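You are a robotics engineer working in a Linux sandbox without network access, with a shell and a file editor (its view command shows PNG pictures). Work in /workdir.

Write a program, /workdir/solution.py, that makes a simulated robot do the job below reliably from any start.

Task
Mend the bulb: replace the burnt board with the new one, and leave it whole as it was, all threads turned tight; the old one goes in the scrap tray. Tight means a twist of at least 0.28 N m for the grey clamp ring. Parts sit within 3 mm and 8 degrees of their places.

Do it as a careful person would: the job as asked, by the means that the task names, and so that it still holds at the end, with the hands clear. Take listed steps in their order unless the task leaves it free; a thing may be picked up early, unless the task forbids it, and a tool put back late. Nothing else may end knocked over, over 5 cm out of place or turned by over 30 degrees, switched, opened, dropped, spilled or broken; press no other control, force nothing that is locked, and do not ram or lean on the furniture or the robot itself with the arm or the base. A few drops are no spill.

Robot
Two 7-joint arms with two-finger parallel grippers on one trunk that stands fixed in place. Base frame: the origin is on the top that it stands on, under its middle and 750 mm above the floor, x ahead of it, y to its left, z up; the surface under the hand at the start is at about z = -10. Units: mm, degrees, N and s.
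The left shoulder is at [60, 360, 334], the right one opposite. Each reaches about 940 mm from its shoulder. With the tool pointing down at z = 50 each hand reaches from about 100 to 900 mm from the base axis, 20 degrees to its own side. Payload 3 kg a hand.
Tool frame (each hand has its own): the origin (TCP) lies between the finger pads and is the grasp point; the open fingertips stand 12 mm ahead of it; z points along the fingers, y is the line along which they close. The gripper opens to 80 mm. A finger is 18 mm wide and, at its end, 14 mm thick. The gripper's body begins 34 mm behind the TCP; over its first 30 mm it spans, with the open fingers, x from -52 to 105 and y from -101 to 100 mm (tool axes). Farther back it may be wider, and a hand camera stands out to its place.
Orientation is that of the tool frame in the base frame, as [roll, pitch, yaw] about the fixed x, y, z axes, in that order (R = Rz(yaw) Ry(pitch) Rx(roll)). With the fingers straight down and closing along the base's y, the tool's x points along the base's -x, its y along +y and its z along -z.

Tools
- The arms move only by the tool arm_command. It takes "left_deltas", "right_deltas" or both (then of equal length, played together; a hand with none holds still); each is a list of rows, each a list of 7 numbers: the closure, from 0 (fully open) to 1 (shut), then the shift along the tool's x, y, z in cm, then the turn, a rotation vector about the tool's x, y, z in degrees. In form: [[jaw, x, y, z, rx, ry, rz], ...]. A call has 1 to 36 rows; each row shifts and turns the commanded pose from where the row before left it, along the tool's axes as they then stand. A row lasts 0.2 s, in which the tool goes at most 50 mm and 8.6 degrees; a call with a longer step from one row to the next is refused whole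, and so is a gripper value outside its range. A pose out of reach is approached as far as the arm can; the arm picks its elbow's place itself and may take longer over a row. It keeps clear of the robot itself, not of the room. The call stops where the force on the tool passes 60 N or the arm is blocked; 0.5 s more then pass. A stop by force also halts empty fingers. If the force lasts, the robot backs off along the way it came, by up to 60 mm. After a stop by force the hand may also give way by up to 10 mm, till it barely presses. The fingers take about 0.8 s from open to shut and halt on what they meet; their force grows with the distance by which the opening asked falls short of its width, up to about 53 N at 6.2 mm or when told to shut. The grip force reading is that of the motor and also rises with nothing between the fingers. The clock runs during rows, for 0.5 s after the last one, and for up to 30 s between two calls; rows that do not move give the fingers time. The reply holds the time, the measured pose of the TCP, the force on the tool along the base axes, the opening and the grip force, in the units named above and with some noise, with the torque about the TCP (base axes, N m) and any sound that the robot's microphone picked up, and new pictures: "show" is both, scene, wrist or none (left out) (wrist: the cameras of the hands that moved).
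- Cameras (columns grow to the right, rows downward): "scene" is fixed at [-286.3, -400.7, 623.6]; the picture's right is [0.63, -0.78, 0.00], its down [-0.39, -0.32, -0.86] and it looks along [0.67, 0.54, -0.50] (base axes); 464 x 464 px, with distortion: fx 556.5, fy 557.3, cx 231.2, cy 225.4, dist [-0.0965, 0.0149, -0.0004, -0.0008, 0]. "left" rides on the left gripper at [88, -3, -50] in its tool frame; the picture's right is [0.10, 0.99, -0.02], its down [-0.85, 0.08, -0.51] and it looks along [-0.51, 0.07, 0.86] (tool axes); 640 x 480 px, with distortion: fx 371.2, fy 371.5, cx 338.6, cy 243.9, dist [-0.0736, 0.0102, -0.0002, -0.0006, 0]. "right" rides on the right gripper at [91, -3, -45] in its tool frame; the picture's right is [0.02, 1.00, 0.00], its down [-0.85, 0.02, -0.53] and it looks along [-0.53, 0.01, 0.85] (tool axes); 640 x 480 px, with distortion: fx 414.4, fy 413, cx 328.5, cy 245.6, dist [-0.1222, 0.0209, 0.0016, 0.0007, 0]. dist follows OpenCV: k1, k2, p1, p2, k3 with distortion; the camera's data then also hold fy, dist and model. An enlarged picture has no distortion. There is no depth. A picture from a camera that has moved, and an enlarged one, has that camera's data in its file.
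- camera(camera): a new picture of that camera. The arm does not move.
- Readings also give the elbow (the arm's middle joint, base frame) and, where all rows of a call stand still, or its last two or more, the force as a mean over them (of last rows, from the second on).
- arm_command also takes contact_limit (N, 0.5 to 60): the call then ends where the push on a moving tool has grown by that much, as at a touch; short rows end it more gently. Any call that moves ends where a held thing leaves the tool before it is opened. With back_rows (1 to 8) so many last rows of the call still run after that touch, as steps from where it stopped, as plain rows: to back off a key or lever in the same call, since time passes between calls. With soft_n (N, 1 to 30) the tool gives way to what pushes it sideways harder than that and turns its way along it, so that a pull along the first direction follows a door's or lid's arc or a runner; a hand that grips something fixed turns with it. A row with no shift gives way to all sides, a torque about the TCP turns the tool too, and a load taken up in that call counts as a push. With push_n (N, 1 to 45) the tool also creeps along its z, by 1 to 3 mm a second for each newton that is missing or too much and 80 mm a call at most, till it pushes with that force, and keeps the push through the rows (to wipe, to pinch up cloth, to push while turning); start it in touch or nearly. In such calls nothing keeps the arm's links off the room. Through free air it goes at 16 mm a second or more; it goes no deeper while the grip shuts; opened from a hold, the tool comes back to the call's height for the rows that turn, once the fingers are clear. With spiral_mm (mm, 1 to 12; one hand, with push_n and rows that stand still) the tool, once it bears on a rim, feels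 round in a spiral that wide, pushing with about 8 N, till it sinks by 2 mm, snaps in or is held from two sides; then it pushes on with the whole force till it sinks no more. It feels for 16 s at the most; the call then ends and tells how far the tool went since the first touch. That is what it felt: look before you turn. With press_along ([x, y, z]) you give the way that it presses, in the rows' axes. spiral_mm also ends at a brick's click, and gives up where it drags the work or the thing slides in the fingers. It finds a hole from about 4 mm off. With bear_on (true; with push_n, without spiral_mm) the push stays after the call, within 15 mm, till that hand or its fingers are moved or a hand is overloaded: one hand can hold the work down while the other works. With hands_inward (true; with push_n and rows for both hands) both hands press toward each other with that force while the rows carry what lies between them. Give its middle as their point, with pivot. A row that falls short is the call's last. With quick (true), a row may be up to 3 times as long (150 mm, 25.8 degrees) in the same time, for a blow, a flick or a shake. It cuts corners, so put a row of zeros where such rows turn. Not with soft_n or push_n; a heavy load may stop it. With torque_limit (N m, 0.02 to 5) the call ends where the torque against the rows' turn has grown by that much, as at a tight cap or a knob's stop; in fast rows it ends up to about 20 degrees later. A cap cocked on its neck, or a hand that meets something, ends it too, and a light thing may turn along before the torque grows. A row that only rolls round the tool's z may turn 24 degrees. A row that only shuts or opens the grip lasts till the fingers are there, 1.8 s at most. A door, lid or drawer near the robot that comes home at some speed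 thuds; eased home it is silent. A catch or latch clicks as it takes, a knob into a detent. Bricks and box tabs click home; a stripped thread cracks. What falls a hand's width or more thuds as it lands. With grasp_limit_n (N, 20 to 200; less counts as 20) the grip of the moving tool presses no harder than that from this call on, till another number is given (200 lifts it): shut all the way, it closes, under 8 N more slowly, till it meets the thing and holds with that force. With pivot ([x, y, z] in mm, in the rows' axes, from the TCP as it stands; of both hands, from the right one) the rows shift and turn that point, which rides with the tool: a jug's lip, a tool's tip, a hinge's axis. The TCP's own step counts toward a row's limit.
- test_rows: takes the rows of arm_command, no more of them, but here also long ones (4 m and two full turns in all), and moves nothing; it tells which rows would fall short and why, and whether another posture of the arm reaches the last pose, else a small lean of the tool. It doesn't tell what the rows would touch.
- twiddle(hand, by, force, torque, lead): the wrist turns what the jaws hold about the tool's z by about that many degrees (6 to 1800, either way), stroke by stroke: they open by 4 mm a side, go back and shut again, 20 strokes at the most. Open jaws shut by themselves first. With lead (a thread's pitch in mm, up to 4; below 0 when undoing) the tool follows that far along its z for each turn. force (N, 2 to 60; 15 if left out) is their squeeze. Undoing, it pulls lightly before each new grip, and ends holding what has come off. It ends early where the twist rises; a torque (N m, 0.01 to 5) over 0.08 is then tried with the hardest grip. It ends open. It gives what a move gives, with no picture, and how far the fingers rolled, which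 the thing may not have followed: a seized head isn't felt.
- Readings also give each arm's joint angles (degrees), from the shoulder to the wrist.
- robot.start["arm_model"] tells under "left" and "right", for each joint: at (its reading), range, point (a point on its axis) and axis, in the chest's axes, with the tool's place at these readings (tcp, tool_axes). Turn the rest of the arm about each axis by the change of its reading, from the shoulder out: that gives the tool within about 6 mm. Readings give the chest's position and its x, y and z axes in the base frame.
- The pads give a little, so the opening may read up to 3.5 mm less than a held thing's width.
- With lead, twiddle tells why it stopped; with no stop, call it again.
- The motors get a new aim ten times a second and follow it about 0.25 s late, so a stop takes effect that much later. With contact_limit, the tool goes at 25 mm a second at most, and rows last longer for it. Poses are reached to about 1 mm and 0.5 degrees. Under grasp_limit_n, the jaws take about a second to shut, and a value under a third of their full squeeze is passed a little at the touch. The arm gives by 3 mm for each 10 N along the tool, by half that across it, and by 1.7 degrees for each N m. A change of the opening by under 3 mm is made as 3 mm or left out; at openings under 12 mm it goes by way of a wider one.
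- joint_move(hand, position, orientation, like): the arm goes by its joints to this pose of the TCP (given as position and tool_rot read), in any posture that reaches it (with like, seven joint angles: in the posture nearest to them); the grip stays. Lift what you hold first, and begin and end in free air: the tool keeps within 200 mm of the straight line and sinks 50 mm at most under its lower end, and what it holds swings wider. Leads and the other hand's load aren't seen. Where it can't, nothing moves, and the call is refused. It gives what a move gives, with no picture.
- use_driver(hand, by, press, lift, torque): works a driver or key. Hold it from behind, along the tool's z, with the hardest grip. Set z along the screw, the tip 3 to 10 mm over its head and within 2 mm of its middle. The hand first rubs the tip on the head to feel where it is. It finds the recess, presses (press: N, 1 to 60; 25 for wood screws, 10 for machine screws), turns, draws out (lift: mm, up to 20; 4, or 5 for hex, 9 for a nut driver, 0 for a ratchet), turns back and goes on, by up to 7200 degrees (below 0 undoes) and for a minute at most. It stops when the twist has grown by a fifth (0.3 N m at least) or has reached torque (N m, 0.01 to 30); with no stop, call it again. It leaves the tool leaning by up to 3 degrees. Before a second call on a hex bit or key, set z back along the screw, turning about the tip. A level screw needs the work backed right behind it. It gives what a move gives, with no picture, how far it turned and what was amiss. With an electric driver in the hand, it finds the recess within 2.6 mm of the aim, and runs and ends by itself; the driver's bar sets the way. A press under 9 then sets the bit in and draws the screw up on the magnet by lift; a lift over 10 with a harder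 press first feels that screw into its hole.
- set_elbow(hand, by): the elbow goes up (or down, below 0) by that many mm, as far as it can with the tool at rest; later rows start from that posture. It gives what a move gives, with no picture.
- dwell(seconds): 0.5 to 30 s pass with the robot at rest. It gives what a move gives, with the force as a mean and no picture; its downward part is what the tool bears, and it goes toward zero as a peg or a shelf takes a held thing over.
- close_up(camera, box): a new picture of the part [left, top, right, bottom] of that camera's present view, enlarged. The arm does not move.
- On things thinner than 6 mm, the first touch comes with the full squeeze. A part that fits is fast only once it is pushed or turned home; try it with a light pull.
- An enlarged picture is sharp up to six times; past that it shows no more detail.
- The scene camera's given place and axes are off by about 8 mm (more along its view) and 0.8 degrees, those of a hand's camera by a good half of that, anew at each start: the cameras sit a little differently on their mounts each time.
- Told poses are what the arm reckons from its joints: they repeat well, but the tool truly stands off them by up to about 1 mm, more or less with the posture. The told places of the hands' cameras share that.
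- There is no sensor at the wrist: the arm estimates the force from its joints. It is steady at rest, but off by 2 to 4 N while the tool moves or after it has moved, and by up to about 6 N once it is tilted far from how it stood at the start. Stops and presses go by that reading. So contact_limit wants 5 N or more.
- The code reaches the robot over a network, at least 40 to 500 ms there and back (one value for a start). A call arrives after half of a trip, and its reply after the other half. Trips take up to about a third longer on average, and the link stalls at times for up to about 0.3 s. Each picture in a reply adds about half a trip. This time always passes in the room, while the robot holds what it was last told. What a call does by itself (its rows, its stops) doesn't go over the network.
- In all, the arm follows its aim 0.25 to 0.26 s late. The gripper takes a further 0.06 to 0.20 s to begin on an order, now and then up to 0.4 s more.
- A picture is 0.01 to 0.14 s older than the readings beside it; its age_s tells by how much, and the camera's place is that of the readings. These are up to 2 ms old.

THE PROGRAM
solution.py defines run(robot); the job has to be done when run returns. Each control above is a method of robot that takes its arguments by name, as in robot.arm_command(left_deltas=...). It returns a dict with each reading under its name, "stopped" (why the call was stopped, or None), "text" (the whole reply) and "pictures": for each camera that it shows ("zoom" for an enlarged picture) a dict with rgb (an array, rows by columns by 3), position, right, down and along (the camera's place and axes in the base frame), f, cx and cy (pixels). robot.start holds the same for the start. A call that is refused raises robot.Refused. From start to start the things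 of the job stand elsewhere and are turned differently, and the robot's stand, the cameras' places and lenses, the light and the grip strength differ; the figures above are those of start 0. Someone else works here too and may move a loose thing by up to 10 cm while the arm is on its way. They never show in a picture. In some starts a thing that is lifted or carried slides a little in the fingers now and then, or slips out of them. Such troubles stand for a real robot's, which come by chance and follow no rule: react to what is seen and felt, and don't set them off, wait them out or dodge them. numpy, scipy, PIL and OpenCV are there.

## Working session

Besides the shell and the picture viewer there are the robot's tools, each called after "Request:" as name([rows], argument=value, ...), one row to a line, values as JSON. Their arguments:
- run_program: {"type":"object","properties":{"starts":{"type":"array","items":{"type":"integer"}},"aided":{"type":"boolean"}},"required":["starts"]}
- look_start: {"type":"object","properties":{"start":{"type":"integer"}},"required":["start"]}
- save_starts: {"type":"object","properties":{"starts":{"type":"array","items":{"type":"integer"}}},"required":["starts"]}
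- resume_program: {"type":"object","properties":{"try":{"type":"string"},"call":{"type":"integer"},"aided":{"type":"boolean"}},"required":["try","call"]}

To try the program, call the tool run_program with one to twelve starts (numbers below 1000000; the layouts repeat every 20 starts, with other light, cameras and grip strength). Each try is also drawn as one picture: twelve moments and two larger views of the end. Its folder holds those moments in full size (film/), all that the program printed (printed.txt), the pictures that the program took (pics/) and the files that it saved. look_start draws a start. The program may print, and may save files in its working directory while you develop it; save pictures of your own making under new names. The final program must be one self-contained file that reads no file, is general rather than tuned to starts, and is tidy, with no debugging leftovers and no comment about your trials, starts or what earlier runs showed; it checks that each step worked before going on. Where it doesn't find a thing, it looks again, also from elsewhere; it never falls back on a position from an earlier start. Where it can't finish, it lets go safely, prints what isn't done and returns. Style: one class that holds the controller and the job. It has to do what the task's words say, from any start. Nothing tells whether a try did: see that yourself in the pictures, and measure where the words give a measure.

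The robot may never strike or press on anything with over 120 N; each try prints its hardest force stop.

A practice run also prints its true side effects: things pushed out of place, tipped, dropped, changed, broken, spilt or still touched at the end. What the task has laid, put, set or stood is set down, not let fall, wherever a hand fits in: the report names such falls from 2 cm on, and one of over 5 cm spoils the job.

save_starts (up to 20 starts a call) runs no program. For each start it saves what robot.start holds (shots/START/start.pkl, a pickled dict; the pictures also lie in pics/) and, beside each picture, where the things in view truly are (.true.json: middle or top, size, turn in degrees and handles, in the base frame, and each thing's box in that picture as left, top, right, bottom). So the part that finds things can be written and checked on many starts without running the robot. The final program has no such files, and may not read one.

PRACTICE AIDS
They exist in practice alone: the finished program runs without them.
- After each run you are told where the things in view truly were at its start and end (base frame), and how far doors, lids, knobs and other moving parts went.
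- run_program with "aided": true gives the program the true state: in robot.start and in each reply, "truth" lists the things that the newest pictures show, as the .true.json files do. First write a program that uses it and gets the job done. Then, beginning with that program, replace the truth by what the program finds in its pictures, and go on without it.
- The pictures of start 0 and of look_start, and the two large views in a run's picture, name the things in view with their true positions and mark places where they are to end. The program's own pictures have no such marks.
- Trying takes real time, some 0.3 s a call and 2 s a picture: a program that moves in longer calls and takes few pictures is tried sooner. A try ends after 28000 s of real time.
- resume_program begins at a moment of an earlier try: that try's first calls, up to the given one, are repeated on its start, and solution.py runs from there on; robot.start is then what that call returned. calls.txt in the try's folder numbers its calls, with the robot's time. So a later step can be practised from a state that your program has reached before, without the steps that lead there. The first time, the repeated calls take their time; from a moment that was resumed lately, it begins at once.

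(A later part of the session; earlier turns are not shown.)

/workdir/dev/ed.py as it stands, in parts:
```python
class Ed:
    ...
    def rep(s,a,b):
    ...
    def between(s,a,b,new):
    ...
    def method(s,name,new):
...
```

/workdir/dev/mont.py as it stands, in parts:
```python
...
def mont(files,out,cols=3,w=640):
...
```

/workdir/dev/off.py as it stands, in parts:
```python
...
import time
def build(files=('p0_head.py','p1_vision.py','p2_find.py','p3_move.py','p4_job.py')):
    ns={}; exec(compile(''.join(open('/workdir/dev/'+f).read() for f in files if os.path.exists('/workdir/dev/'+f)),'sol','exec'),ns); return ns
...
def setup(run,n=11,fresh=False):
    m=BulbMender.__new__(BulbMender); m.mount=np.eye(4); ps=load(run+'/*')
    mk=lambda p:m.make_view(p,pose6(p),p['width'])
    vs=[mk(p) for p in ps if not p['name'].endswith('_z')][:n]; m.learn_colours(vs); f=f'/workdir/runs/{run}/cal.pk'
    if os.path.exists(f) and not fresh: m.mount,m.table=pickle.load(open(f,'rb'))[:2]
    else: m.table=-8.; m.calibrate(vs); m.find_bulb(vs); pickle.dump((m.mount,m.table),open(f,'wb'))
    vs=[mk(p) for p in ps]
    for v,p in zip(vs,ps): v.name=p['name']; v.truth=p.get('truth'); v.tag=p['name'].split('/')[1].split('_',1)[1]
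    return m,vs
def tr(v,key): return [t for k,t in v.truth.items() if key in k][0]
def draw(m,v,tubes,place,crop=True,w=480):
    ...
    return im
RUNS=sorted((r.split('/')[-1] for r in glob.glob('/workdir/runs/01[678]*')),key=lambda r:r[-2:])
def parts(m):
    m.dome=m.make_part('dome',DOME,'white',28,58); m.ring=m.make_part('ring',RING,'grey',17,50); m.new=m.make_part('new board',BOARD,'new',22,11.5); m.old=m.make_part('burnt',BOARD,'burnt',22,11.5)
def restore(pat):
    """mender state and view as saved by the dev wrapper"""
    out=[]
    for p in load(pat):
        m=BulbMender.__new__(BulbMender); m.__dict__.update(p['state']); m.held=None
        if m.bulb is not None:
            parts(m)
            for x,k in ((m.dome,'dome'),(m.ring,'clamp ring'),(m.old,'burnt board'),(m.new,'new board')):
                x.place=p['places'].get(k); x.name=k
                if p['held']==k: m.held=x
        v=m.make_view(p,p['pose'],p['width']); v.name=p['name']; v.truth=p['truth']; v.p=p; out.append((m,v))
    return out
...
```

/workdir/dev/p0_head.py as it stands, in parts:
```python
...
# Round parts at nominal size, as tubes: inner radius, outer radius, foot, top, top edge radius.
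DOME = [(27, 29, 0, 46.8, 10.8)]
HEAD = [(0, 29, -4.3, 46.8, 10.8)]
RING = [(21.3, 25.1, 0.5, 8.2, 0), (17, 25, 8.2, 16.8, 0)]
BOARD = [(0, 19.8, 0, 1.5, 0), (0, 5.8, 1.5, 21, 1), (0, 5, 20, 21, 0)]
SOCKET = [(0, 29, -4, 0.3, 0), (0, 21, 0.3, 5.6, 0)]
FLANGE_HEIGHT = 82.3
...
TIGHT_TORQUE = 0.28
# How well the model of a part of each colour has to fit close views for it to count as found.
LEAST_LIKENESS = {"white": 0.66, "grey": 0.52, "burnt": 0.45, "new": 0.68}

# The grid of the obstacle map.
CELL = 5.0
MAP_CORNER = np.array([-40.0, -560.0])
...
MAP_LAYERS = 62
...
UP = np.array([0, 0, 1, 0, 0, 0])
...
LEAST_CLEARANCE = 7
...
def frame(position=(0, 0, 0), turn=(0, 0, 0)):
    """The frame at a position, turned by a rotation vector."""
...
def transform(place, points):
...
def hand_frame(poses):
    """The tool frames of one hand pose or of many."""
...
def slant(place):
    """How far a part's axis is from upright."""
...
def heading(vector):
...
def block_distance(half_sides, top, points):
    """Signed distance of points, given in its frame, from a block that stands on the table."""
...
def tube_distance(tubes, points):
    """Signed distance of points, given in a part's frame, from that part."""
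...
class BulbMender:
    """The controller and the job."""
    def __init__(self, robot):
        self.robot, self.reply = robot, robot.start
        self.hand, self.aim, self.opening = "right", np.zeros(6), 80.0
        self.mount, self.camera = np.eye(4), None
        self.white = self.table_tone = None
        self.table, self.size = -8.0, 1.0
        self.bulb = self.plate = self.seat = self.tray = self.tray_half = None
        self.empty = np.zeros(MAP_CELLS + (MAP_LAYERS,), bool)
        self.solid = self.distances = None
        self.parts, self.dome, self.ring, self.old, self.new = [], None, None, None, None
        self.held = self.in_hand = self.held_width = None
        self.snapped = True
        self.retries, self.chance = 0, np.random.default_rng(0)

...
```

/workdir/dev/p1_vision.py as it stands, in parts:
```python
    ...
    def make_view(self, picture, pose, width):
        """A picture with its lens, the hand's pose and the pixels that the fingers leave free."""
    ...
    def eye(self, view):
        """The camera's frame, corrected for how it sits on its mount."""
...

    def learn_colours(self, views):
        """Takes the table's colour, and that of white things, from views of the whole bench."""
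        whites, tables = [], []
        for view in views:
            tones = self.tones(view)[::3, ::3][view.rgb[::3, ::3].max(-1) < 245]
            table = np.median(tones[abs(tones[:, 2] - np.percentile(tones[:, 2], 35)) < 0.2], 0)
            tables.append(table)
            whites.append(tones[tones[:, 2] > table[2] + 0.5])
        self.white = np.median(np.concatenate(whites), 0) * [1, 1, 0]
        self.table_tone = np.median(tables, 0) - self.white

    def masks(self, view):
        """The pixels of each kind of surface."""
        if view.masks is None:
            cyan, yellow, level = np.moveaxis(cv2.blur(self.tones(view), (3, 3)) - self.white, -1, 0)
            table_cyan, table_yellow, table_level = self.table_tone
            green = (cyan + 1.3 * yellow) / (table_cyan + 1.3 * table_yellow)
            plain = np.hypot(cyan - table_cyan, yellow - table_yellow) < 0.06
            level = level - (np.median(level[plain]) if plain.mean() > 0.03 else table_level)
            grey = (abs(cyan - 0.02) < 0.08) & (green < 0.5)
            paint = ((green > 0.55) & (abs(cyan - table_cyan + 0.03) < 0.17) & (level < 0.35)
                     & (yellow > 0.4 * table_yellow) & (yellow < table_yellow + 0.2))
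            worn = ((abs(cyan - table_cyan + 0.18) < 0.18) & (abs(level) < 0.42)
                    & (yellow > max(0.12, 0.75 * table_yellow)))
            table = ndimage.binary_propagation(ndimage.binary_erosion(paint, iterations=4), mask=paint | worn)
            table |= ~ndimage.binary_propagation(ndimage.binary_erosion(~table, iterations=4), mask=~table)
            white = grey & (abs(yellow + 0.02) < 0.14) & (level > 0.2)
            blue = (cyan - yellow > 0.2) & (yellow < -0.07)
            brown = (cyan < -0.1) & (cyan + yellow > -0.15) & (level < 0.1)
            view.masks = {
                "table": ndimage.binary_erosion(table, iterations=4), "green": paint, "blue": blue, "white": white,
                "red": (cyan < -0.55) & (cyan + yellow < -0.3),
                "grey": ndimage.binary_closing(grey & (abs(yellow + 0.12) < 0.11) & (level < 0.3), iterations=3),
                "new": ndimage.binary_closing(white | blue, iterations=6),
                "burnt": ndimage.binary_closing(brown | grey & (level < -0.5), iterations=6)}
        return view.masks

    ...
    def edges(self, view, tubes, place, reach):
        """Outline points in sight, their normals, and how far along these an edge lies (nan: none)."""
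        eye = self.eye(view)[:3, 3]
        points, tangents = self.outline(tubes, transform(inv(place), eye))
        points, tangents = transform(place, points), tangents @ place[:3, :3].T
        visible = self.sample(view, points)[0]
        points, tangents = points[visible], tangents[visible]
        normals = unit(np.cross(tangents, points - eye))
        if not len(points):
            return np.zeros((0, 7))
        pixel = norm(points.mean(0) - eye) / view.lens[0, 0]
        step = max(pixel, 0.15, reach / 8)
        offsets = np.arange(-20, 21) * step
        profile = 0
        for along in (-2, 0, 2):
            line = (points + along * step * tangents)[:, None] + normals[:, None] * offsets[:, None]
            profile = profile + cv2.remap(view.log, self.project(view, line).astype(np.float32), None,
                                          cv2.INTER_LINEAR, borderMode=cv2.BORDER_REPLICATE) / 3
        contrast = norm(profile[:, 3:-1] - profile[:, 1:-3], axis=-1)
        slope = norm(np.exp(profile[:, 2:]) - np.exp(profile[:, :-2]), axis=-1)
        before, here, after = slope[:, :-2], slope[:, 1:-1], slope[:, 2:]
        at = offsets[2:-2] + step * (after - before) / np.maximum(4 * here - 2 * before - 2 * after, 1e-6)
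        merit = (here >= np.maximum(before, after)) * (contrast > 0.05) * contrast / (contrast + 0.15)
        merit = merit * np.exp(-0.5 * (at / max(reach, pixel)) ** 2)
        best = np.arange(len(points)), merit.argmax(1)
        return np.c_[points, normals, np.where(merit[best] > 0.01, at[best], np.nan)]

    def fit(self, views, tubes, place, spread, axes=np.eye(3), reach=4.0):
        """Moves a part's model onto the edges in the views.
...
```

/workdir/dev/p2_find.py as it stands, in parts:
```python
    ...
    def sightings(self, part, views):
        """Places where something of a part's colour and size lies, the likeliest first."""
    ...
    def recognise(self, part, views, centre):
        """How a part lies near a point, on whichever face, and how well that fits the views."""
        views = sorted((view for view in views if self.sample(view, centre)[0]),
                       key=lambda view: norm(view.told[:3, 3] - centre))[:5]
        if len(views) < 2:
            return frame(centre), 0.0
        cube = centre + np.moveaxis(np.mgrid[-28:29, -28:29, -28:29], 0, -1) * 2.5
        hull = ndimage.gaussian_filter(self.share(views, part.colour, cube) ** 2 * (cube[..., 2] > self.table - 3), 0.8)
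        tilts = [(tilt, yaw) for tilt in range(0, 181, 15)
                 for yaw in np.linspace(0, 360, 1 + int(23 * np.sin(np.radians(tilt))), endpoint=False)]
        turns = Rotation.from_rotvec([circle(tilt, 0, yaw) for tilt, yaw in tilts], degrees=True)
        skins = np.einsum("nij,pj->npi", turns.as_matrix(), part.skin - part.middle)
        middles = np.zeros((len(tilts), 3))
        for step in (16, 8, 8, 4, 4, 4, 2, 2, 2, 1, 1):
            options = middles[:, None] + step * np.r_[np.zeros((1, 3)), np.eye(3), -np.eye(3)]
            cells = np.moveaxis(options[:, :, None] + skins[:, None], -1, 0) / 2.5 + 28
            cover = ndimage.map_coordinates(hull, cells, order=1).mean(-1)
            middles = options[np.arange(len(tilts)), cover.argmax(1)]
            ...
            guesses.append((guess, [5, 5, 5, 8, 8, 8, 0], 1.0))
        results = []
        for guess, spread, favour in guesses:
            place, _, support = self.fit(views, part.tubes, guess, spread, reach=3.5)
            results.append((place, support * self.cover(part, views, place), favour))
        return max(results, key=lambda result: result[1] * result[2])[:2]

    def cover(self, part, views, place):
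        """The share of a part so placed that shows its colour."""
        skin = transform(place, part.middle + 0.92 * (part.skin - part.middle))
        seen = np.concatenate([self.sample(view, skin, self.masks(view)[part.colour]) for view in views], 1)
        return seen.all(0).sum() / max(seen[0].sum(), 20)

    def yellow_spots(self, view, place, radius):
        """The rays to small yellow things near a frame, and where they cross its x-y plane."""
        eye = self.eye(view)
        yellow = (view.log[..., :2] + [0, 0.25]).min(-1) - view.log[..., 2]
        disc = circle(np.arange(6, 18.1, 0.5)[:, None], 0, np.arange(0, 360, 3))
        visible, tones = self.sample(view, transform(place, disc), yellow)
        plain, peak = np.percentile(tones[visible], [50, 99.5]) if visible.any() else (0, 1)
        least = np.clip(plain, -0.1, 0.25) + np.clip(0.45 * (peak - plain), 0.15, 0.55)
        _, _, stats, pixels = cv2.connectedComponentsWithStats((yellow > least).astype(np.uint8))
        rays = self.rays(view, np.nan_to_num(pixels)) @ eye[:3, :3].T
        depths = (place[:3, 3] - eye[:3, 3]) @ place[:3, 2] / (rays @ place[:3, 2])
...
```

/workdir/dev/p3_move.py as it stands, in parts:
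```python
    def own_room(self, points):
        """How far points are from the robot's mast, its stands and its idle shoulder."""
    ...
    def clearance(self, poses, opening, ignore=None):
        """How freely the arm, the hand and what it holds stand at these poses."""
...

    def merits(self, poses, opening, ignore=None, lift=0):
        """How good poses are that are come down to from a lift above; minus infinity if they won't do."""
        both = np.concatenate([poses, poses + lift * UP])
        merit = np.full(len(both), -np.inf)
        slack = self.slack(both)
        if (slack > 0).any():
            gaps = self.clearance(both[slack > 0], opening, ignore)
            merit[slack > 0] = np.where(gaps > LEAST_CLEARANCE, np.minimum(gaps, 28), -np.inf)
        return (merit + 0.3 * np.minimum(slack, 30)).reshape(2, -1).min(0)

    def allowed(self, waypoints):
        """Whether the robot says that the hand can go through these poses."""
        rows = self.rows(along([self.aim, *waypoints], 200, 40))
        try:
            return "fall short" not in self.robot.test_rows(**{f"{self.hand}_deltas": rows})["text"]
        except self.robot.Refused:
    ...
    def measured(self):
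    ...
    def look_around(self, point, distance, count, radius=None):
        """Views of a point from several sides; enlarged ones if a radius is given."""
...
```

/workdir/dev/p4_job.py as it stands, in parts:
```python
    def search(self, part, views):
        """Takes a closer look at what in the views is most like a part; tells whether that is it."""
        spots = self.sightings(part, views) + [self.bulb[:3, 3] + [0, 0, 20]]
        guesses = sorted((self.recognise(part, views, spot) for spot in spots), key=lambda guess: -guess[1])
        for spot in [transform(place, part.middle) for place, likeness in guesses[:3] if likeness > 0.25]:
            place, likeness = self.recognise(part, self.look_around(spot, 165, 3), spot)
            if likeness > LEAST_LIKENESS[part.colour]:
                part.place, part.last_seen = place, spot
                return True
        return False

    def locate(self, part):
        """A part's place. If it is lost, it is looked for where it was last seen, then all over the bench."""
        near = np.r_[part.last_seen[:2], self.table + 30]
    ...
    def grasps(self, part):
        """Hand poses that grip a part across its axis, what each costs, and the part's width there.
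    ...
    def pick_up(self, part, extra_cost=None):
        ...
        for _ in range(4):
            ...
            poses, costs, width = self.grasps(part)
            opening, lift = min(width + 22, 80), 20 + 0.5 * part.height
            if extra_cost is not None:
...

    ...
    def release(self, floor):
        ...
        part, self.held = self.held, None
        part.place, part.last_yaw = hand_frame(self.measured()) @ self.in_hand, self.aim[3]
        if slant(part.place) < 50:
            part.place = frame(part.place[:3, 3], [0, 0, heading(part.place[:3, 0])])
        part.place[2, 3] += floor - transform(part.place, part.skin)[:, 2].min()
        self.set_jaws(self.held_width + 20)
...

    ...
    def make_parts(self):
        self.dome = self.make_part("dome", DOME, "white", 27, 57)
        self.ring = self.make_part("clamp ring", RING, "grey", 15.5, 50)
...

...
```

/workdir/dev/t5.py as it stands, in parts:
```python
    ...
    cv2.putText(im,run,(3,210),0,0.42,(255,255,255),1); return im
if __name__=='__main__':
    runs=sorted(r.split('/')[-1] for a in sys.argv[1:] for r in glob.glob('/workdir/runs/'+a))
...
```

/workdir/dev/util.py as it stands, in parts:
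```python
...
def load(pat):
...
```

```bash
cd /workdir/dev; cat > e1.py <<'E'
from ed import Ed
with Ed('p0_head.py') as e:
    e.rep("self.white = self.table_tone = None","self.white = self.table_tone = self.wear = None")
with Ed('p1_vision.py') as e:
    e.method('learn_colours','''
    def learn_colours(self, views):
        """Takes the colour of white things, that of the table and how wear shifts it from views of the bench."""
        whites, tables, shifts = [], [], []
        for view in views:
            tones = self.tones(view)[::3, ::3][view.rgb[::3, ::3].max(-1) < 245]
            table = np.median(tones[abs(tones[:, 2] - np.percentile(tones[:, 2], 35)) < 0.2], 0)
            tables.append(table)
            whites.append(tones[tones[:, 2] > table[2] + 0.5])
            shifts.append(tones[(abs(tones - table - [-0.11, 0.05, 0.05]) < [0.06, 0.13, 0.18]).all(1)] - table)
        self.white = np.median(np.concatenate(whites), 0) * [1, 1, 0]
        self.table_tone = np.median(tables, 0) - self.white
        shifts = np.concatenate(shifts)
        self.wear = np.median(shifts[:, 1] / shifts[:, 0])
''')
    e.rep('''            worn = ((abs(cyan - table_cyan + 0.18) < 0.18) & (abs(level) < 0.42)
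                    & (yellow > max(0.12, 0.75 * table_yellow)))
''','''            faded = (abs(yellow - table_yellow - self.wear * (cyan - table_cyan)) < 0.04) & (abs(level) < 0.28)
            wooden = (yellow > max(0.12, 0.75 * table_yellow)) & (abs(level) < 0.42)
            worn = (abs(cyan - table_cyan + 0.18) < 0.18) & (faded | wooden)
''')
with Ed('off.py') as e:
    e.rep("m.__dict__.update(p['state']); m.held=None","m.__dict__.update(p['state']); m.held=None; m.wear=wear(p['name'].split('/')[0])")
    e.rep("def restore(pat):","import functools\n@functools.cache\ndef wear(run):\n    m=BulbMender.__new__(BulbMender); m.mount=np.eye(4); m.learn_colours([m.make_view(p,p['pose'],p['width']) for p in load(run+'/0[01]*')[:11]]); return m.wear\ndef restore(pat):")
E
python3 e1.py; OMP_NUM_THREADS=1 python3 t5.py '02[67]*'; python3 -c "
from off import *
print([round(float(wear(r.split('/')[-1])),2) for r in sorted(glob.glob('/workdir/runs/02[67]*'))])"
```

```text
[-0.02, -0.27, -0.44, -0.31, -0.13, -0.13, -0.7, -1.0, 0.1, 0.02, -0.05, -0.63, 0.24, -0.09, 0.04, -0.41, 0.02, -0.14, -0.72, -0.02]
```

View /workdir/pics/m.png

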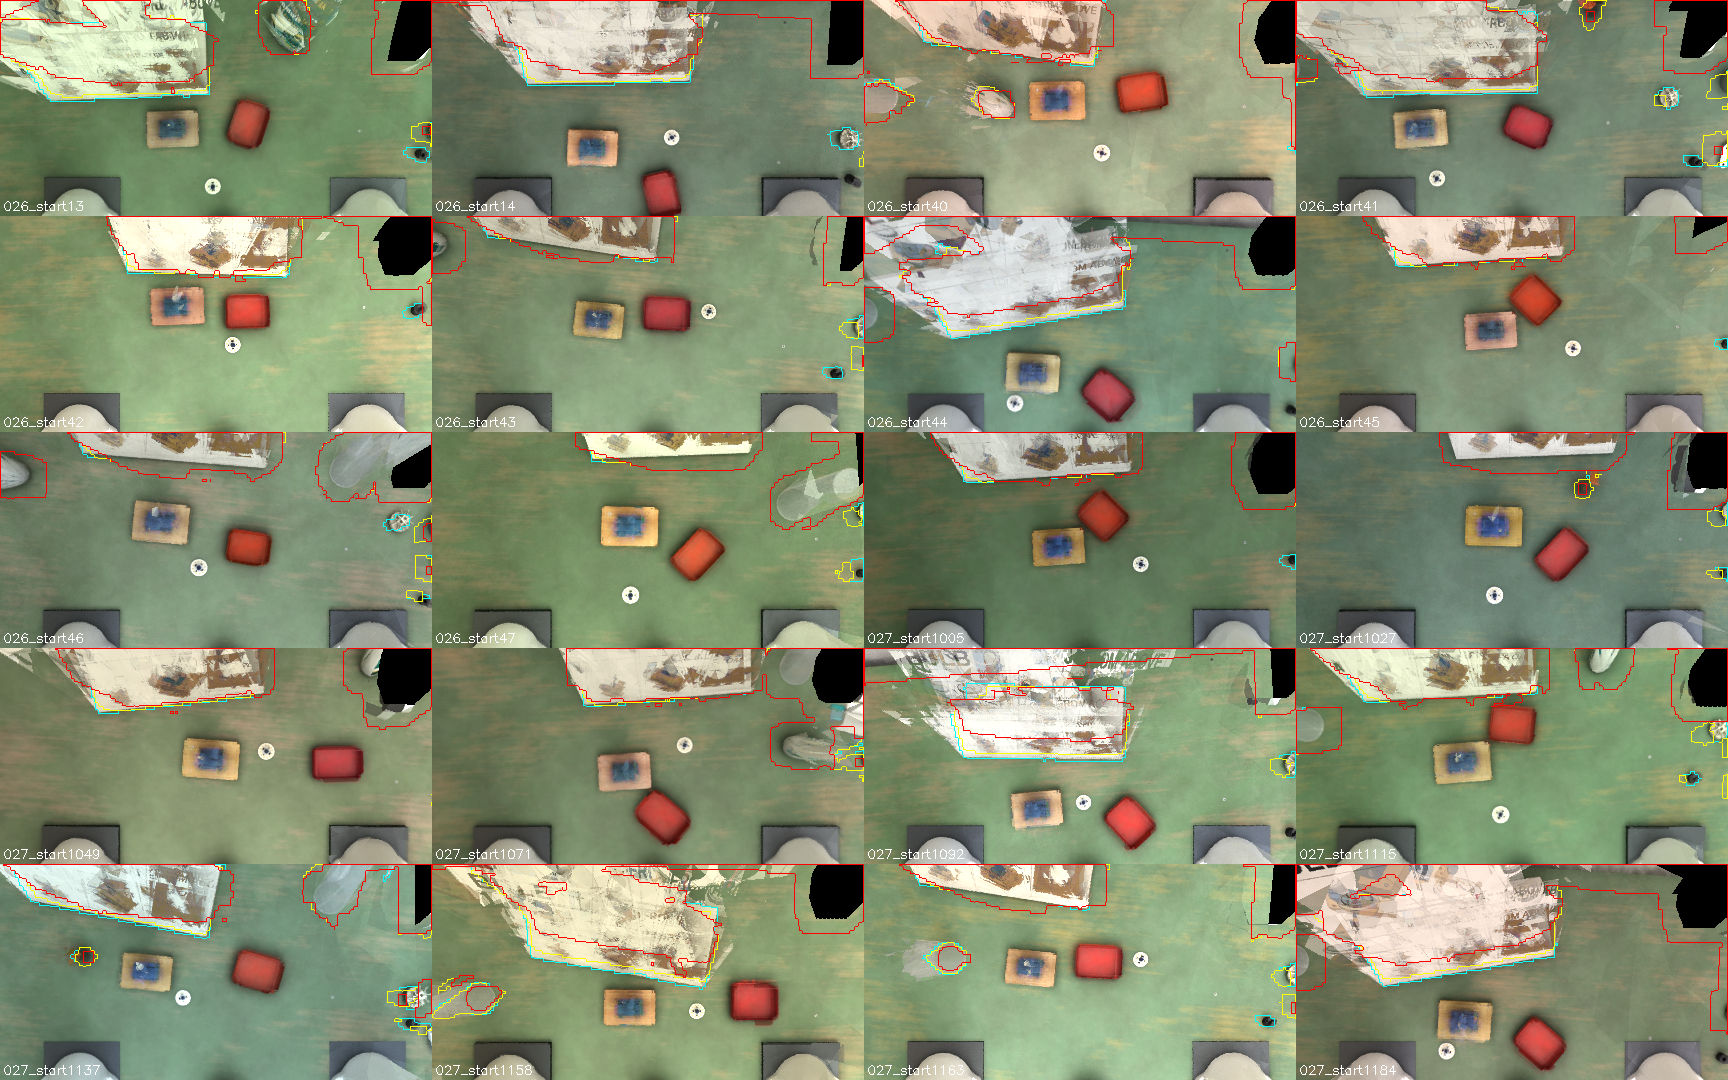

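```bash
cd /workdir/dev; cat > e1.py <<'E'
from ed import Ed
with Ed('p0_head.py') as e:
    e.rep('{"white": 0.66,','{"milky": 0.66,')
with Ed('p1_vision.py') as e:
    e.rep('''                "new": ndimage''','''                "milky": ndimage.binary_propagation(white, mask=white | shaded),
                "new": ndimage''')
    e.rep('''            blue = (cyan''','''            shaded = (abs(cyan - 0.02) < 0.08) & (abs(yellow - 0.04) < 0.14) & (green < 0.75) & ~faded
            blue = (cyan''')
with Ed('p2_find.py') as e:
    e.between('''        middles = np.zeros((len(tilts), 3))''','''    def cover(''','''        results = []
        for resting in (True, False):
            middles = np.outer(self.table - centre[2] - skins[..., 2].min(1), [0, 0, resting])
            moves = np.r_[np.zeros((1, 3)), np.eye(3), -np.eye(3)] * [1, 1, not resting]
            for step in (16, 8, 8, 4, 4, 4, 2, 2, 2, 1, 1):
                options = middles[:, None] + step * moves
                cells = np.moveaxis(options[:, :, None] + skins[:, None], -1, 0) / 2.5 + 28
                cover = ndimage.map_coordinates(hull, cells, order=1).mean(-1)
                middles = options[np.arange(len(tilts)), cover.argmax(1)]
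            for i in {0, len(tilts) - 1, *np.argsort(-cover.max(1))[:6]}:
                guess = frame(centre + middles[i], turns[i].as_rotvec(degrees=True)) @ frame(-part.middle)
                spread = [5, 5, 2, 4, 4, 4, 0] if resting else [5, 5, 5, 8, 8, 8, 0]
                place, _, support = self.fit(views, part.tubes, guess, spread, reach=3)
                results.append((place, support * self.cover(part, views, place) ** 0.5 * self.borne(part, place)))
        return max(results, key=lambda result: result[1])

    def borne(self, part, place):
        """Whether a part so placed would rest on something, neither floating over it nor sunk into it."""
        skin = transform(place, part.skin)
        return -5 < min(skin[:, 2].min() - self.table, self.job_room(skin, part).min()) < 8

''')
with Ed('p3_move.py') as e:
    e.method('room','''
    def job_room(self, points, ignore):
        """How far points are from the bulb in its vice, the tray and the loose parts."""
        fixture, tray = transform(inv(self.plate), points), transform(inv(self.tray), points)
        gaps = [block_distance(np.multiply([66, 46], self.size), 15, fixture),
                block_distance(np.multiply([37, 31], self.size), 42, fixture),
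                tube_distance(np.multiply(BODY, self.size), points - self.bulb[:3, 3]),
                np.maximum(block_distance(self.tray_half, 26, tray),
                           np.minimum(-block_distance(self.tray_half - 5, 999, tray), tray[..., 2] - 4))]
        gaps += [tube_distance(part.tubes, transform(inv(part.place), points))
                 for part in self.parts if part.place is not None and part is not ignore]
        return np.min(gaps, 0)

    def room(self, points, ignore=None):
        """How far points are from the robot itself, the wall and everything on the table."""
        cells = np.moveaxis((points - [*MAP_CORNER, self.table + CELL]) / CELL, -1, 0)
        over = np.maximum(cells[2] - MAP_LAYERS + 1, 0) * CELL
        mapped = np.hypot(ndimage.map_coordinates(self.distances, cells, order=1, mode="nearest"), over) - 8
        return np.min([mapped, 585 - points[..., 0], self.own_room(points), self.job_room(points, ignore)], 0)
''')
with Ed('p0_head.py') as e:
    e.rep("SOCKET = [(0, 29, -4, 0.3, 0), (0, 21, 0.3, 5.6, 0)]","BODY = [(0, 20, -45, 0, 0), (0, 29, -15, 0, 0), (0, 21, -15, 5.6, 0)]")
with Ed('p4_job.py') as e:
    e.rep('DOME, "white"','DOME, "milky"')
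with Ed('off.py') as e:
    e.rep("DOME,'white'","DOME,'milky'")
    e.rep("            parts(m)\n","            parts(m); m.parts=[m.dome,m.ring,m.old,m.new]\n")
E
python3 e1.py; grep -n SOCKET p*.py; cat > t6.py <<'E'
from off import *
from multiprocessing import Pool
import re
def job(a):
    run,k,name,c=a
    R=sum([restore(f'{run}/{i:03d}*') for i in range(k-2,k+1)],[]); m=R[-1][0]; vs=[v for _,v in R]; part=[p for p in m.parts if p.name==name][0]
    T=tr(vs[-1],name); p,q=m.recognise(part,vs,c); d=norm(transform(p,part.middle)[:2]-T['centre'][:2]); d0=norm(c[:2]-T['centre'][:2])
    return name,d0<30,f"{run[3:]}/{k} q{q:.2f} cov{m.cover(part,vs,p):.2f} d{d:.0f} tilt{slant(p):.0f}/{T['tilt']}",q
if __name__=='__main__':
    J=[]
    for f in sorted(sum([glob.glob(f'/workdir/runs/{a}/log.txt') for a in sys.argv[1:]],[])):
        seen=[]
        for l in open(f):
            g=re.match(r'(?:NEAR )?RECOGNISE (\d+) ([a-z ]+) \[([^\]]*)\]',l)
            if g:
                c=np.array(g[3].split(),float)
                if sum(norm(c-s)<25 for s in seen)<2: J.append((f.split('/')[-2],int(g[1]),g[2],c))
                seen.append(c)
    O=Pool(2).map(job,J)
    for n in sorted({o[0] for o in O}):
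        print(n,'FALSE',sorted([round(float(o[3]),2) for o in O if o[0]==n and not o[1]])[::-1][:8]); print('   '+' | '.join(o[2].replace('_start','') for o in O if o[0]==n and o[1]))
E
OMP_NUM_THREADS=1 timeout 570 python3 t6.py '022*' '025_start1[45]' '026_start46' '027*'
```

```text
burnt board FALSE [0.39, 0.26, 0.25, 0.22, 0.16, 0.02, 0.0, 0.0]
   1049/55 q0.37 cov0.79 d7 tilt133/0 | 1049/87 q0.37 cov0.74 d10 tilt118/0 | 1158/49 q0.90 cov0.90 d1 tilt126/125
clamp ring FALSE [0.31, 0.28, 0.27, 0.26, 0.18]
   10/37 q0.22 cov0.73 d12 tilt90/2 | 14/28 q0.74 cov0.87 d1 tilt1/0 | 14/38 q0.76 cov0.95 d1 tilt1/0 | 15/41 q0.74 cov0.88 d0 tilt0/0 | 46/41 q0.78 cov0.94 d1 tilt0/0 | 46/58 q0.75 cov0.96 d1 tilt0/0 | 1115/41 q0.63 cov0.87 d3 tilt180/172 | 1115/55 q0.49 cov0.91 d4 tilt170/172 | 1115/73 q0.64 cov0.84 d1 tilt180/179 | 1115/91 q0.47 cov0.88 d1 tilt169/180
dome FALSE [0.4, 0.28, 0.26, 0.26, 0.24, 0.23, 0.21, 0.19]
   10/47 q1.00 cov1.00 d1 tilt0/0 | 1005/24 q0.79 cov1.00 d1 tilt1/180 | 1005/44 q0.81 cov1.00 d1 tilt0/180 | 1163/24 q0.83 cov1.00 d1 tilt0/180 | 1163/33 q0.85 cov1.00 d1 tilt1/180
new board FALSE [0.0, 0.0, 0.0]
   8/35 q0.96 cov1.00 d1 tilt0/0 | 46/17 q0.91 cov0.98 d1 tilt0/0 | 1005/17 q0.91 cov1.00 d1 tilt1/0 | 1027/17 q0.91 cov1.00 d0 tilt1/0 | 1049/17 q0.88 cov0.99 d0 tilt1/0 | 1071/17 q0.90 cov1.00 d1 tilt1/0 | 1071/38 q0.92 cov1.00 d0 tilt1/0 | 1071/47 q0.84 cov1.00 d0 tilt1/0 | 1092/17 q0.95 cov1.00 d0 tilt0/0 | 1092/64 q0.72 cov0.88 d1 tilt126/125 | 1092/90 q0.95 cov1.00 d1 tilt126/125 | 1115/17 q0.94 cov1.00 d1 tilt1/0 | 1137/17 q0.91 cov1.00 d0 tilt1/0 | 1158/17 q0.98 cov1.00 d1 tilt1/0 | 1163/17 q0.91 cov1.00 d1 tilt1/0 | 1184/17 q0.95 cov0.99 d0 tilt0/0 | 1184/38 q0.95 cov1.00 d0 tilt0/0
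```

```bash
cd /workdir/dev; cat > t1.py <<'E'
from off import *
ims=[]
for run,k,name in (('027_start1005',24,'dome'),('027_start1049',55,'burnt board'),('027_start1115',91,'clamp ring'),('027_start1115',73,'clamp ring')):
    R=sum([restore(f'{run}/{i:03d}*') for i in range(k-2,k+1)],[]); m=R[-1][0]; vs=[v for _,v in R]; part=[p for p in m.parts if p.name==name][0]; T=tr(vs[-1],name)
    for tilt in (0,180):
        g=frame([*T['centre'][:2],m.table+part.height/2],[tilt,0,0])@frame(-part.middle); p,_,s=m.fit(vs,part.tubes,g,[5,5,2,4,4,4,0],reach=3)
        print(run,name,tilt,'sup %.2f cov %.2f'%(s,m.cover(part,vs,p)),m.borne(part,p),p[:3,3],'slant %.0f'%slant(p),T['foot_top_z'],'table %.1f size %.3f'%(m.table,m.size))
        if abs(tilt-T['tilt'])<20: ims+=[draw(m,v,part.tubes,p,w=280) for v in vs]
mont(ims,'/workdir/pics/m.png',6,280)
E
python3 t1.py
```

```text
027_start1005 dome 0 sup 0.72 cov 0.98 True [291.   192.84  -0.34] slant 1 [-3.0, 43.0] table -3.4 size 0.962
027_start1005 dome 180 sup 0.76 cov 1.00 True [290.89 192.9   42.34] slant 180 [-3.0, 43.0] table -3.4 size 0.962
027_start1049 burnt board 0 sup 0.86 cov 0.69 True [ 130.38 -132.67   -8.08] slant 1 [-8.0, 14.0] table -7.9 size 1.029
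027_start1049 burnt board 180 sup 0.37 cov 0.47 True [ 130.75 -134.93   13.45] slant 174 [-8.0, 14.0] table -7.9 size 1.029
027_start1115 clamp ring 0 sup 0.69 cov 0.91 True [263.9  -31.85  -8.81] slant 1 [-9.0, 8.0] table -10.0 size 1.051
027_start1115 clamp ring 180 sup 0.69 cov 0.88 True [263.88 -31.99   8.77] slant 180 [-9.0, 8.0] table -10.0 size 1.051
027_start1115 clamp ring 0 sup 0.59 cov 0.84 True [161.05 100.27  -9.67] slant 2 [-10.0, 9.0] table -10.0 size 1.051
027_start1115 clamp ring 180 sup 0.69 cov 0.84 True [160.41  99.61   9.17] slant 180 [-10.0, 9.0] table -10.0 size 1.051
```

View /workdir/pics/m.png

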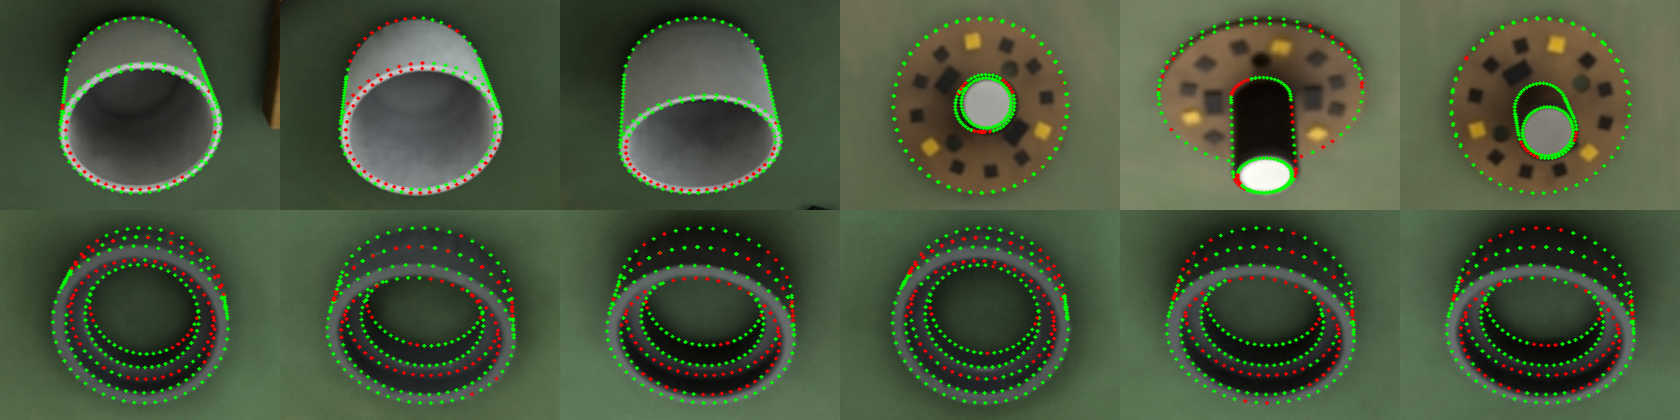

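```bash
cd /workdir/dev; cat > t1.py <<'E'
from off import *
for run,k,name in (('027_start1005',24,'dome'),('027_start1163',24,'dome'),('027_start1115',91,'clamp ring'),('027_start1115',73,'clamp ring')):
    R=sum([restore(f'{run}/{i:03d}*') for i in range(k-2,k+1)],[]); m=R[-1][0]; vs=[v for _,v in R]; part=[p for p in m.parts if p.name==name][0]; T=tr(vs[-1],name); o=[]
    for d in (0,-.3,-.6,-.9,-1.2,-1.5):
        t=part.tubes.copy(); t[0,0]+=d
        g=frame([*T['centre'][:2],m.table+part.height/2],[180,0,0])@frame(-part.middle); p,_,s=m.fit(vs,t,g,[5,5,2,4,4,4,0],reach=3); o.append(s)
    print(name,np.array(o))
E
python3 t1.py
```

```text
dome [0.76 0.79 0.83 0.83 0.79 0.74]
dome [0.81 0.9  0.95 0.91 0.84 0.82]
clamp ring [0.69 0.66 0.64 0.66 0.66 0.68]
clamp ring [0.69 0.66 0.65 0.64 0.65 0.65]
```

```bash
cd /workdir/dev; cat > e1.py <<'E'
from ed import Ed
with Ed('p0_head.py') as e:
    e.rep('DOME = [(27, 29,','DOME = [(26.3, 29,')
    e.rep('RING = [(21.3, 25.1,','RING = [(21, 25.1,')
with Ed('p1_vision.py') as e:
    e.rep('''"""Outline points in sight, their normals, and how far along these an edge lies (nan: none)."""''','''"""Outline points in sight, their normals, how far along these an edge lies (nan: none), its contrast."""''')
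    e.rep("return np.zeros((0, 7))","return np.zeros((0, 8))")
    e.rep("at[best], np.nan)]","at[best], np.nan), contrast[best]]")
with Ed('p2_find.py') as e:
    e.between('''        results = []
        for resting''','''    def borne(''','''        guesses = [frame([*centre[:2] + shift, self.table]) for shift in product((-7, 0, 7), repeat=2)]
        for resting in (True, False):
            middles = np.outer(self.table - centre[2] - skins[..., 2].min(1), [0, 0, resting])
            moves = np.r_[np.zeros((1, 3)), np.eye(3), -np.eye(3)] * [1, 1, not resting]
            for step in (16, 8, 8, 4, 4, 4, 2, 2, 2, 1, 1):
                options = middles[:, None] + step * moves
                cells = np.moveaxis(options[:, :, None] + skins[:, None], -1, 0) / 2.5 + 28
                cover = ndimage.map_coordinates(hull, cells, order=1).mean(-1)
                middles = options[np.arange(len(tilts)), cover.argmax(1)]
            guesses += [frame(centre + middles[i], turns[i].as_rotvec(degrees=True)) @ frame(-part.middle)
                        for i in {0, len(tilts) - 1, *np.argsort(-cover.max(1))[:6]}]
        best = max((self.judge(part, views, guess) for guess in guesses), key=lambda verdict: verdict[2])
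        flips = [best[0], best[0] @ frame(2 * part.middle, [180, 0, 0])]
        return max([best] + [self.judge(part, views, guess) for guess in flips], key=lambda verdict: verdict[2])[:2]

    def judge(self, part, views, guess):
        """Fits a part from a guess; gives its place, its likeness, and that weighted by the edges explained."""
        place, _, support = self.fit(views, part.tubes, guess, [5, 5, 3, 6, 6, 6, 0], reach=3)
        likeness = support * self.cover(part, views, place) ** 0.5 * self.borne(part, place)
        offsets, contrasts = np.concatenate([self.edges(view, part.tubes, place, 0.5) for view in views]).T[6:]
        return place, likeness, likeness ** 2 * np.minimum(contrasts[abs(offsets) < 0.6], 0.6).sum()

''')
E
python3 e1.py; OMP_NUM_THREADS=1 timeout 570 python3 t6.py '022*' '025_start1[45]' '026_start46' '027*'
```

```text
burnt board FALSE [0.39, 0.26, 0.26, 0.25, 0.14, 0.03, 0.0, 0.0]
   1049/55 q0.72 cov0.69 d0 tilt1/0 | 1049/87 q0.65 cov0.64 d1 tilt0/0 | 1158/49 q0.90 cov0.90 d1 tilt126/125
clamp ring FALSE [0.33, 0.28, 0.27, 0.25, 0.19]
   10/37 q0.24 cov0.73 d10 tilt74/2 | 14/28 q0.73 cov0.87 d1 tilt1/0 | 14/38 q0.76 cov0.95 d1 tilt1/0 | 15/41 q0.75 cov0.88 d0 tilt0/0 | 46/41 q0.77 cov0.94 d1 tilt0/0 | 46/58 q0.75 cov0.96 d1 tilt1/0 | 1115/41 q0.61 cov0.87 d3 tilt180/172 | 1115/55 q0.63 cov0.94 d3 tilt180/172 | 1115/73 q0.61 cov0.84 d1 tilt180/179 | 1115/91 q0.62 cov0.88 d1 tilt180/180
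dome FALSE [0.41, 0.34, 0.31, 0.28, 0.27, 0.24, 0.24, 0.24]
   10/47 q1.00 cov1.00 d1 tilt0/0 | 1005/24 q0.83 cov1.00 d1 tilt180/180 | 1005/44 q0.95 cov1.00 d1 tilt180/180 | 1163/24 q0.96 cov1.00 d1 tilt180/180 | 1163/33 q0.97 cov1.00 d1 tilt180/180
new board FALSE [0.0, 0.0, 0.0]
   8/35 q0.96 cov1.00 d1 tilt0/0 | 46/17 q0.91 cov0.98 d1 tilt0/0 | 1005/17 q0.91 cov1.00 d1 tilt1/0 | 1027/17 q0.91 cov1.00 d0 tilt1/0 | 1049/17 q0.88 cov0.99 d0 tilt1/0 | 1071/17 q0.90 cov1.00 d1 tilt1/0 | 1071/38 q0.92 cov1.00 d0 tilt1/0 | 1071/47 q0.85 cov1.00 d0 tilt1/0 | 1092/17 q0.95 cov1.00 d0 tilt0/0 | 1092/64 q0.70 cov0.88 d1 tilt126/125 | 1092/90 q0.95 cov1.00 d1 tilt126/125 | 1115/17 q0.94 cov1.00 d1 tilt1/0 | 1137/17 q0.91 cov1.00 d0 tilt1/0 | 1158/17 q0.98 cov1.00 d1 tilt1/0 | 1163/17 q0.91 cov1.00 d1 tilt1/0 | 1184/17 q0.95 cov0.99 d0 tilt0/0 | 1184/38 q0.95 cov1.00 d0 tilt0/0
```

```bash
cd /workdir/dev; cat > e1.py <<'E'
from ed import Ed
with Ed('p0_head.py') as e:
    e.between("# How well the model","\n# The grid","")
with Ed('p2_find.py') as e:
    e.method('borne','')
    e.rep('''        likeness = support * self.cover(part, views, place) ** 0.5 * self.borne(part, place)
''','''        skin = transform(place, part.skin)
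        hover = min(skin[:, 2].min() - self.table, self.job_room(skin, part).min())
        likeness = support * self.cover(part, views, place) ** 0.5 * np.interp(hover, [-6, -4, 6, 10], [0, 1, 1, 0.7])
''')
with Ed('p3_move.py') as e:
    e.method('merits','''
    def merits(self, poses, opening, ignore=None, lift=0):
        """How good poses are that are come down to from a lift above; minus infinity if they won't do.

        After several mishaps tighter poses will do, if there are no others.
        """
        both = np.concatenate([poses, poses + lift * UP])
        merit = np.full(len(both), -np.inf)
        slack = self.slack(both)
        if (slack > 0).any():
            gaps = self.clearance(both[slack > 0], opening, ignore)
            lack = np.maximum(LEAST_CLEARANCE - gaps, 0)
            merit[slack > 0] = np.where(lack > 4 * max(self.retries - 1, 0), -np.inf, np.minimum(gaps, 28) - 10 * lack)
        return (merit + 0.3 * np.minimum(slack, 30)).reshape(2, -1).min(0)
''')
with Ed('p4_job.py') as e:
    e.method('search','''
    def search(self, part, views):
        """Takes a closer look at what in the views is most like a part; tells whether that is it."""
        spots = self.sightings(part, views) + [self.bulb[:3, 3] + [0, 0, 20]]
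        guesses = sorted((self.recognise(part, views, spot) for spot in spots), key=lambda guess: -guess[1])
        for spot in [transform(place, part.middle) for place, likeness in guesses[:3] if likeness > 0.28]:
            with suppress(RuntimeError):
                place, likeness = self.recognise(part, self.look_around(spot, 165, 3), spot)
                if likeness > (0.65 if part is self.new else 0.52):
                    part.place, part.last_seen = place, spot
                    return True
        return False
''')
    e.rep('''        part.place, part.last_yaw = hand_frame(self.measured()) @ self.in_hand, self.aim[3]
        if slant(part.place) < 50:
            part.place = frame(part.place[:3, 3], [0, 0, heading(part.place[:3, 0])])
''','''        part.place, part.last_yaw = hand_frame(self.measured()) @ self.in_hand, None
        if slant(part.place) < 50:
            part.place, part.last_yaw = frame(part.place[:3, 3], [0, 0, heading(part.place[:3, 0])]), self.aim[3]
''')
    e.rep("opening, lift = min(width + 22, 80),","opening, lift = min(width + 22 - 2 * self.retries, 80),")
E
python3 e1.py; ./mk.sh wrap.py; cat > t1.py <<'E'
from off import *
for run,k,name in (('027_start1005',24,'dome'),('027_start1163',24,'dome'),('027_start1115',55,'clamp ring'),('027_start1092',90,'new board'),('027_start1158',49,'burnt board')):
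    m,v,_=mapped(run,'%03d*'%k); vs=[restore(f'{run}/{i:03d}*')[0][1] for i in range(k-2,k+1)]; part=[p for p in m.parts if p.name==name][0]; T=tr(v,name)
    part.place=m.recognise(part,vs,np.array(T['centre'],float))[0]; poses,costs,w=m.grasps(part)
    for m.retries in (0,3,5):
        me=m.merits(poses,min(w+22-2*m.retries,80),part,20+.5*part.height)-costs; ok=np.isfinite(me); print(run,name,m.retries,ok.sum(),poses[me.argmax()] if ok.any() else None, sorted(set(poses[ok,4]))[::max(1,len(set(poses[ok,4]))-1)])
E
python3 t1.py | sed 's/np.float64//g'
```

```text
1507 ../solution.py
027_start1005 dome 0 174 [286.1  192.9   23.01 180.    55.     0.  ] [(-30.0), (55.0)]
027_start1005 dome 3 220 [286.1  192.9   23.01 180.    55.     0.  ] [(-30.0), (60.0)]
027_start1005 dome 5 329 [286.1  192.9   23.01 180.    55.     0.  ] [(-30.0), (60.0)]
027_start1163 dome 0 242 [194.41 151.8   22.93 130.   -30.     0.  ] [(-30.0), (45.0)]
027_start1163 dome 3 282 [194.41 151.8   22.93 130.   -30.     0.  ] [(-30.0), (55.0)]
027_start1163 dome 5 312 [194.41 151.8   22.93 130.   -30.     0.  ] [(-30.0), (60.0)]
027_start1115 clamp ring 0 363 [281.99 -66.91   9.25 160.    50.     0.  ] [(-30.0), (55.0)]
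027_start1115 clamp ring 3 386 [281.99 -66.91   9.25 160.    50.     0.  ] [(-30.0), (55.0)]
027_start1115 clamp ring 5 415 [281.99 -66.91   9.25 160.    50.     0.  ] [(-30.0), (60.0)]
027_start1092 new board 0 0 None []
027_start1092 new board 3 0 None []
027_start1092 new board 5 0 None []
027_start1158 burnt board 0 0 None []
027_start1158 burnt board 3 0 None []
027_start1158 burnt board 5 0 None []
```

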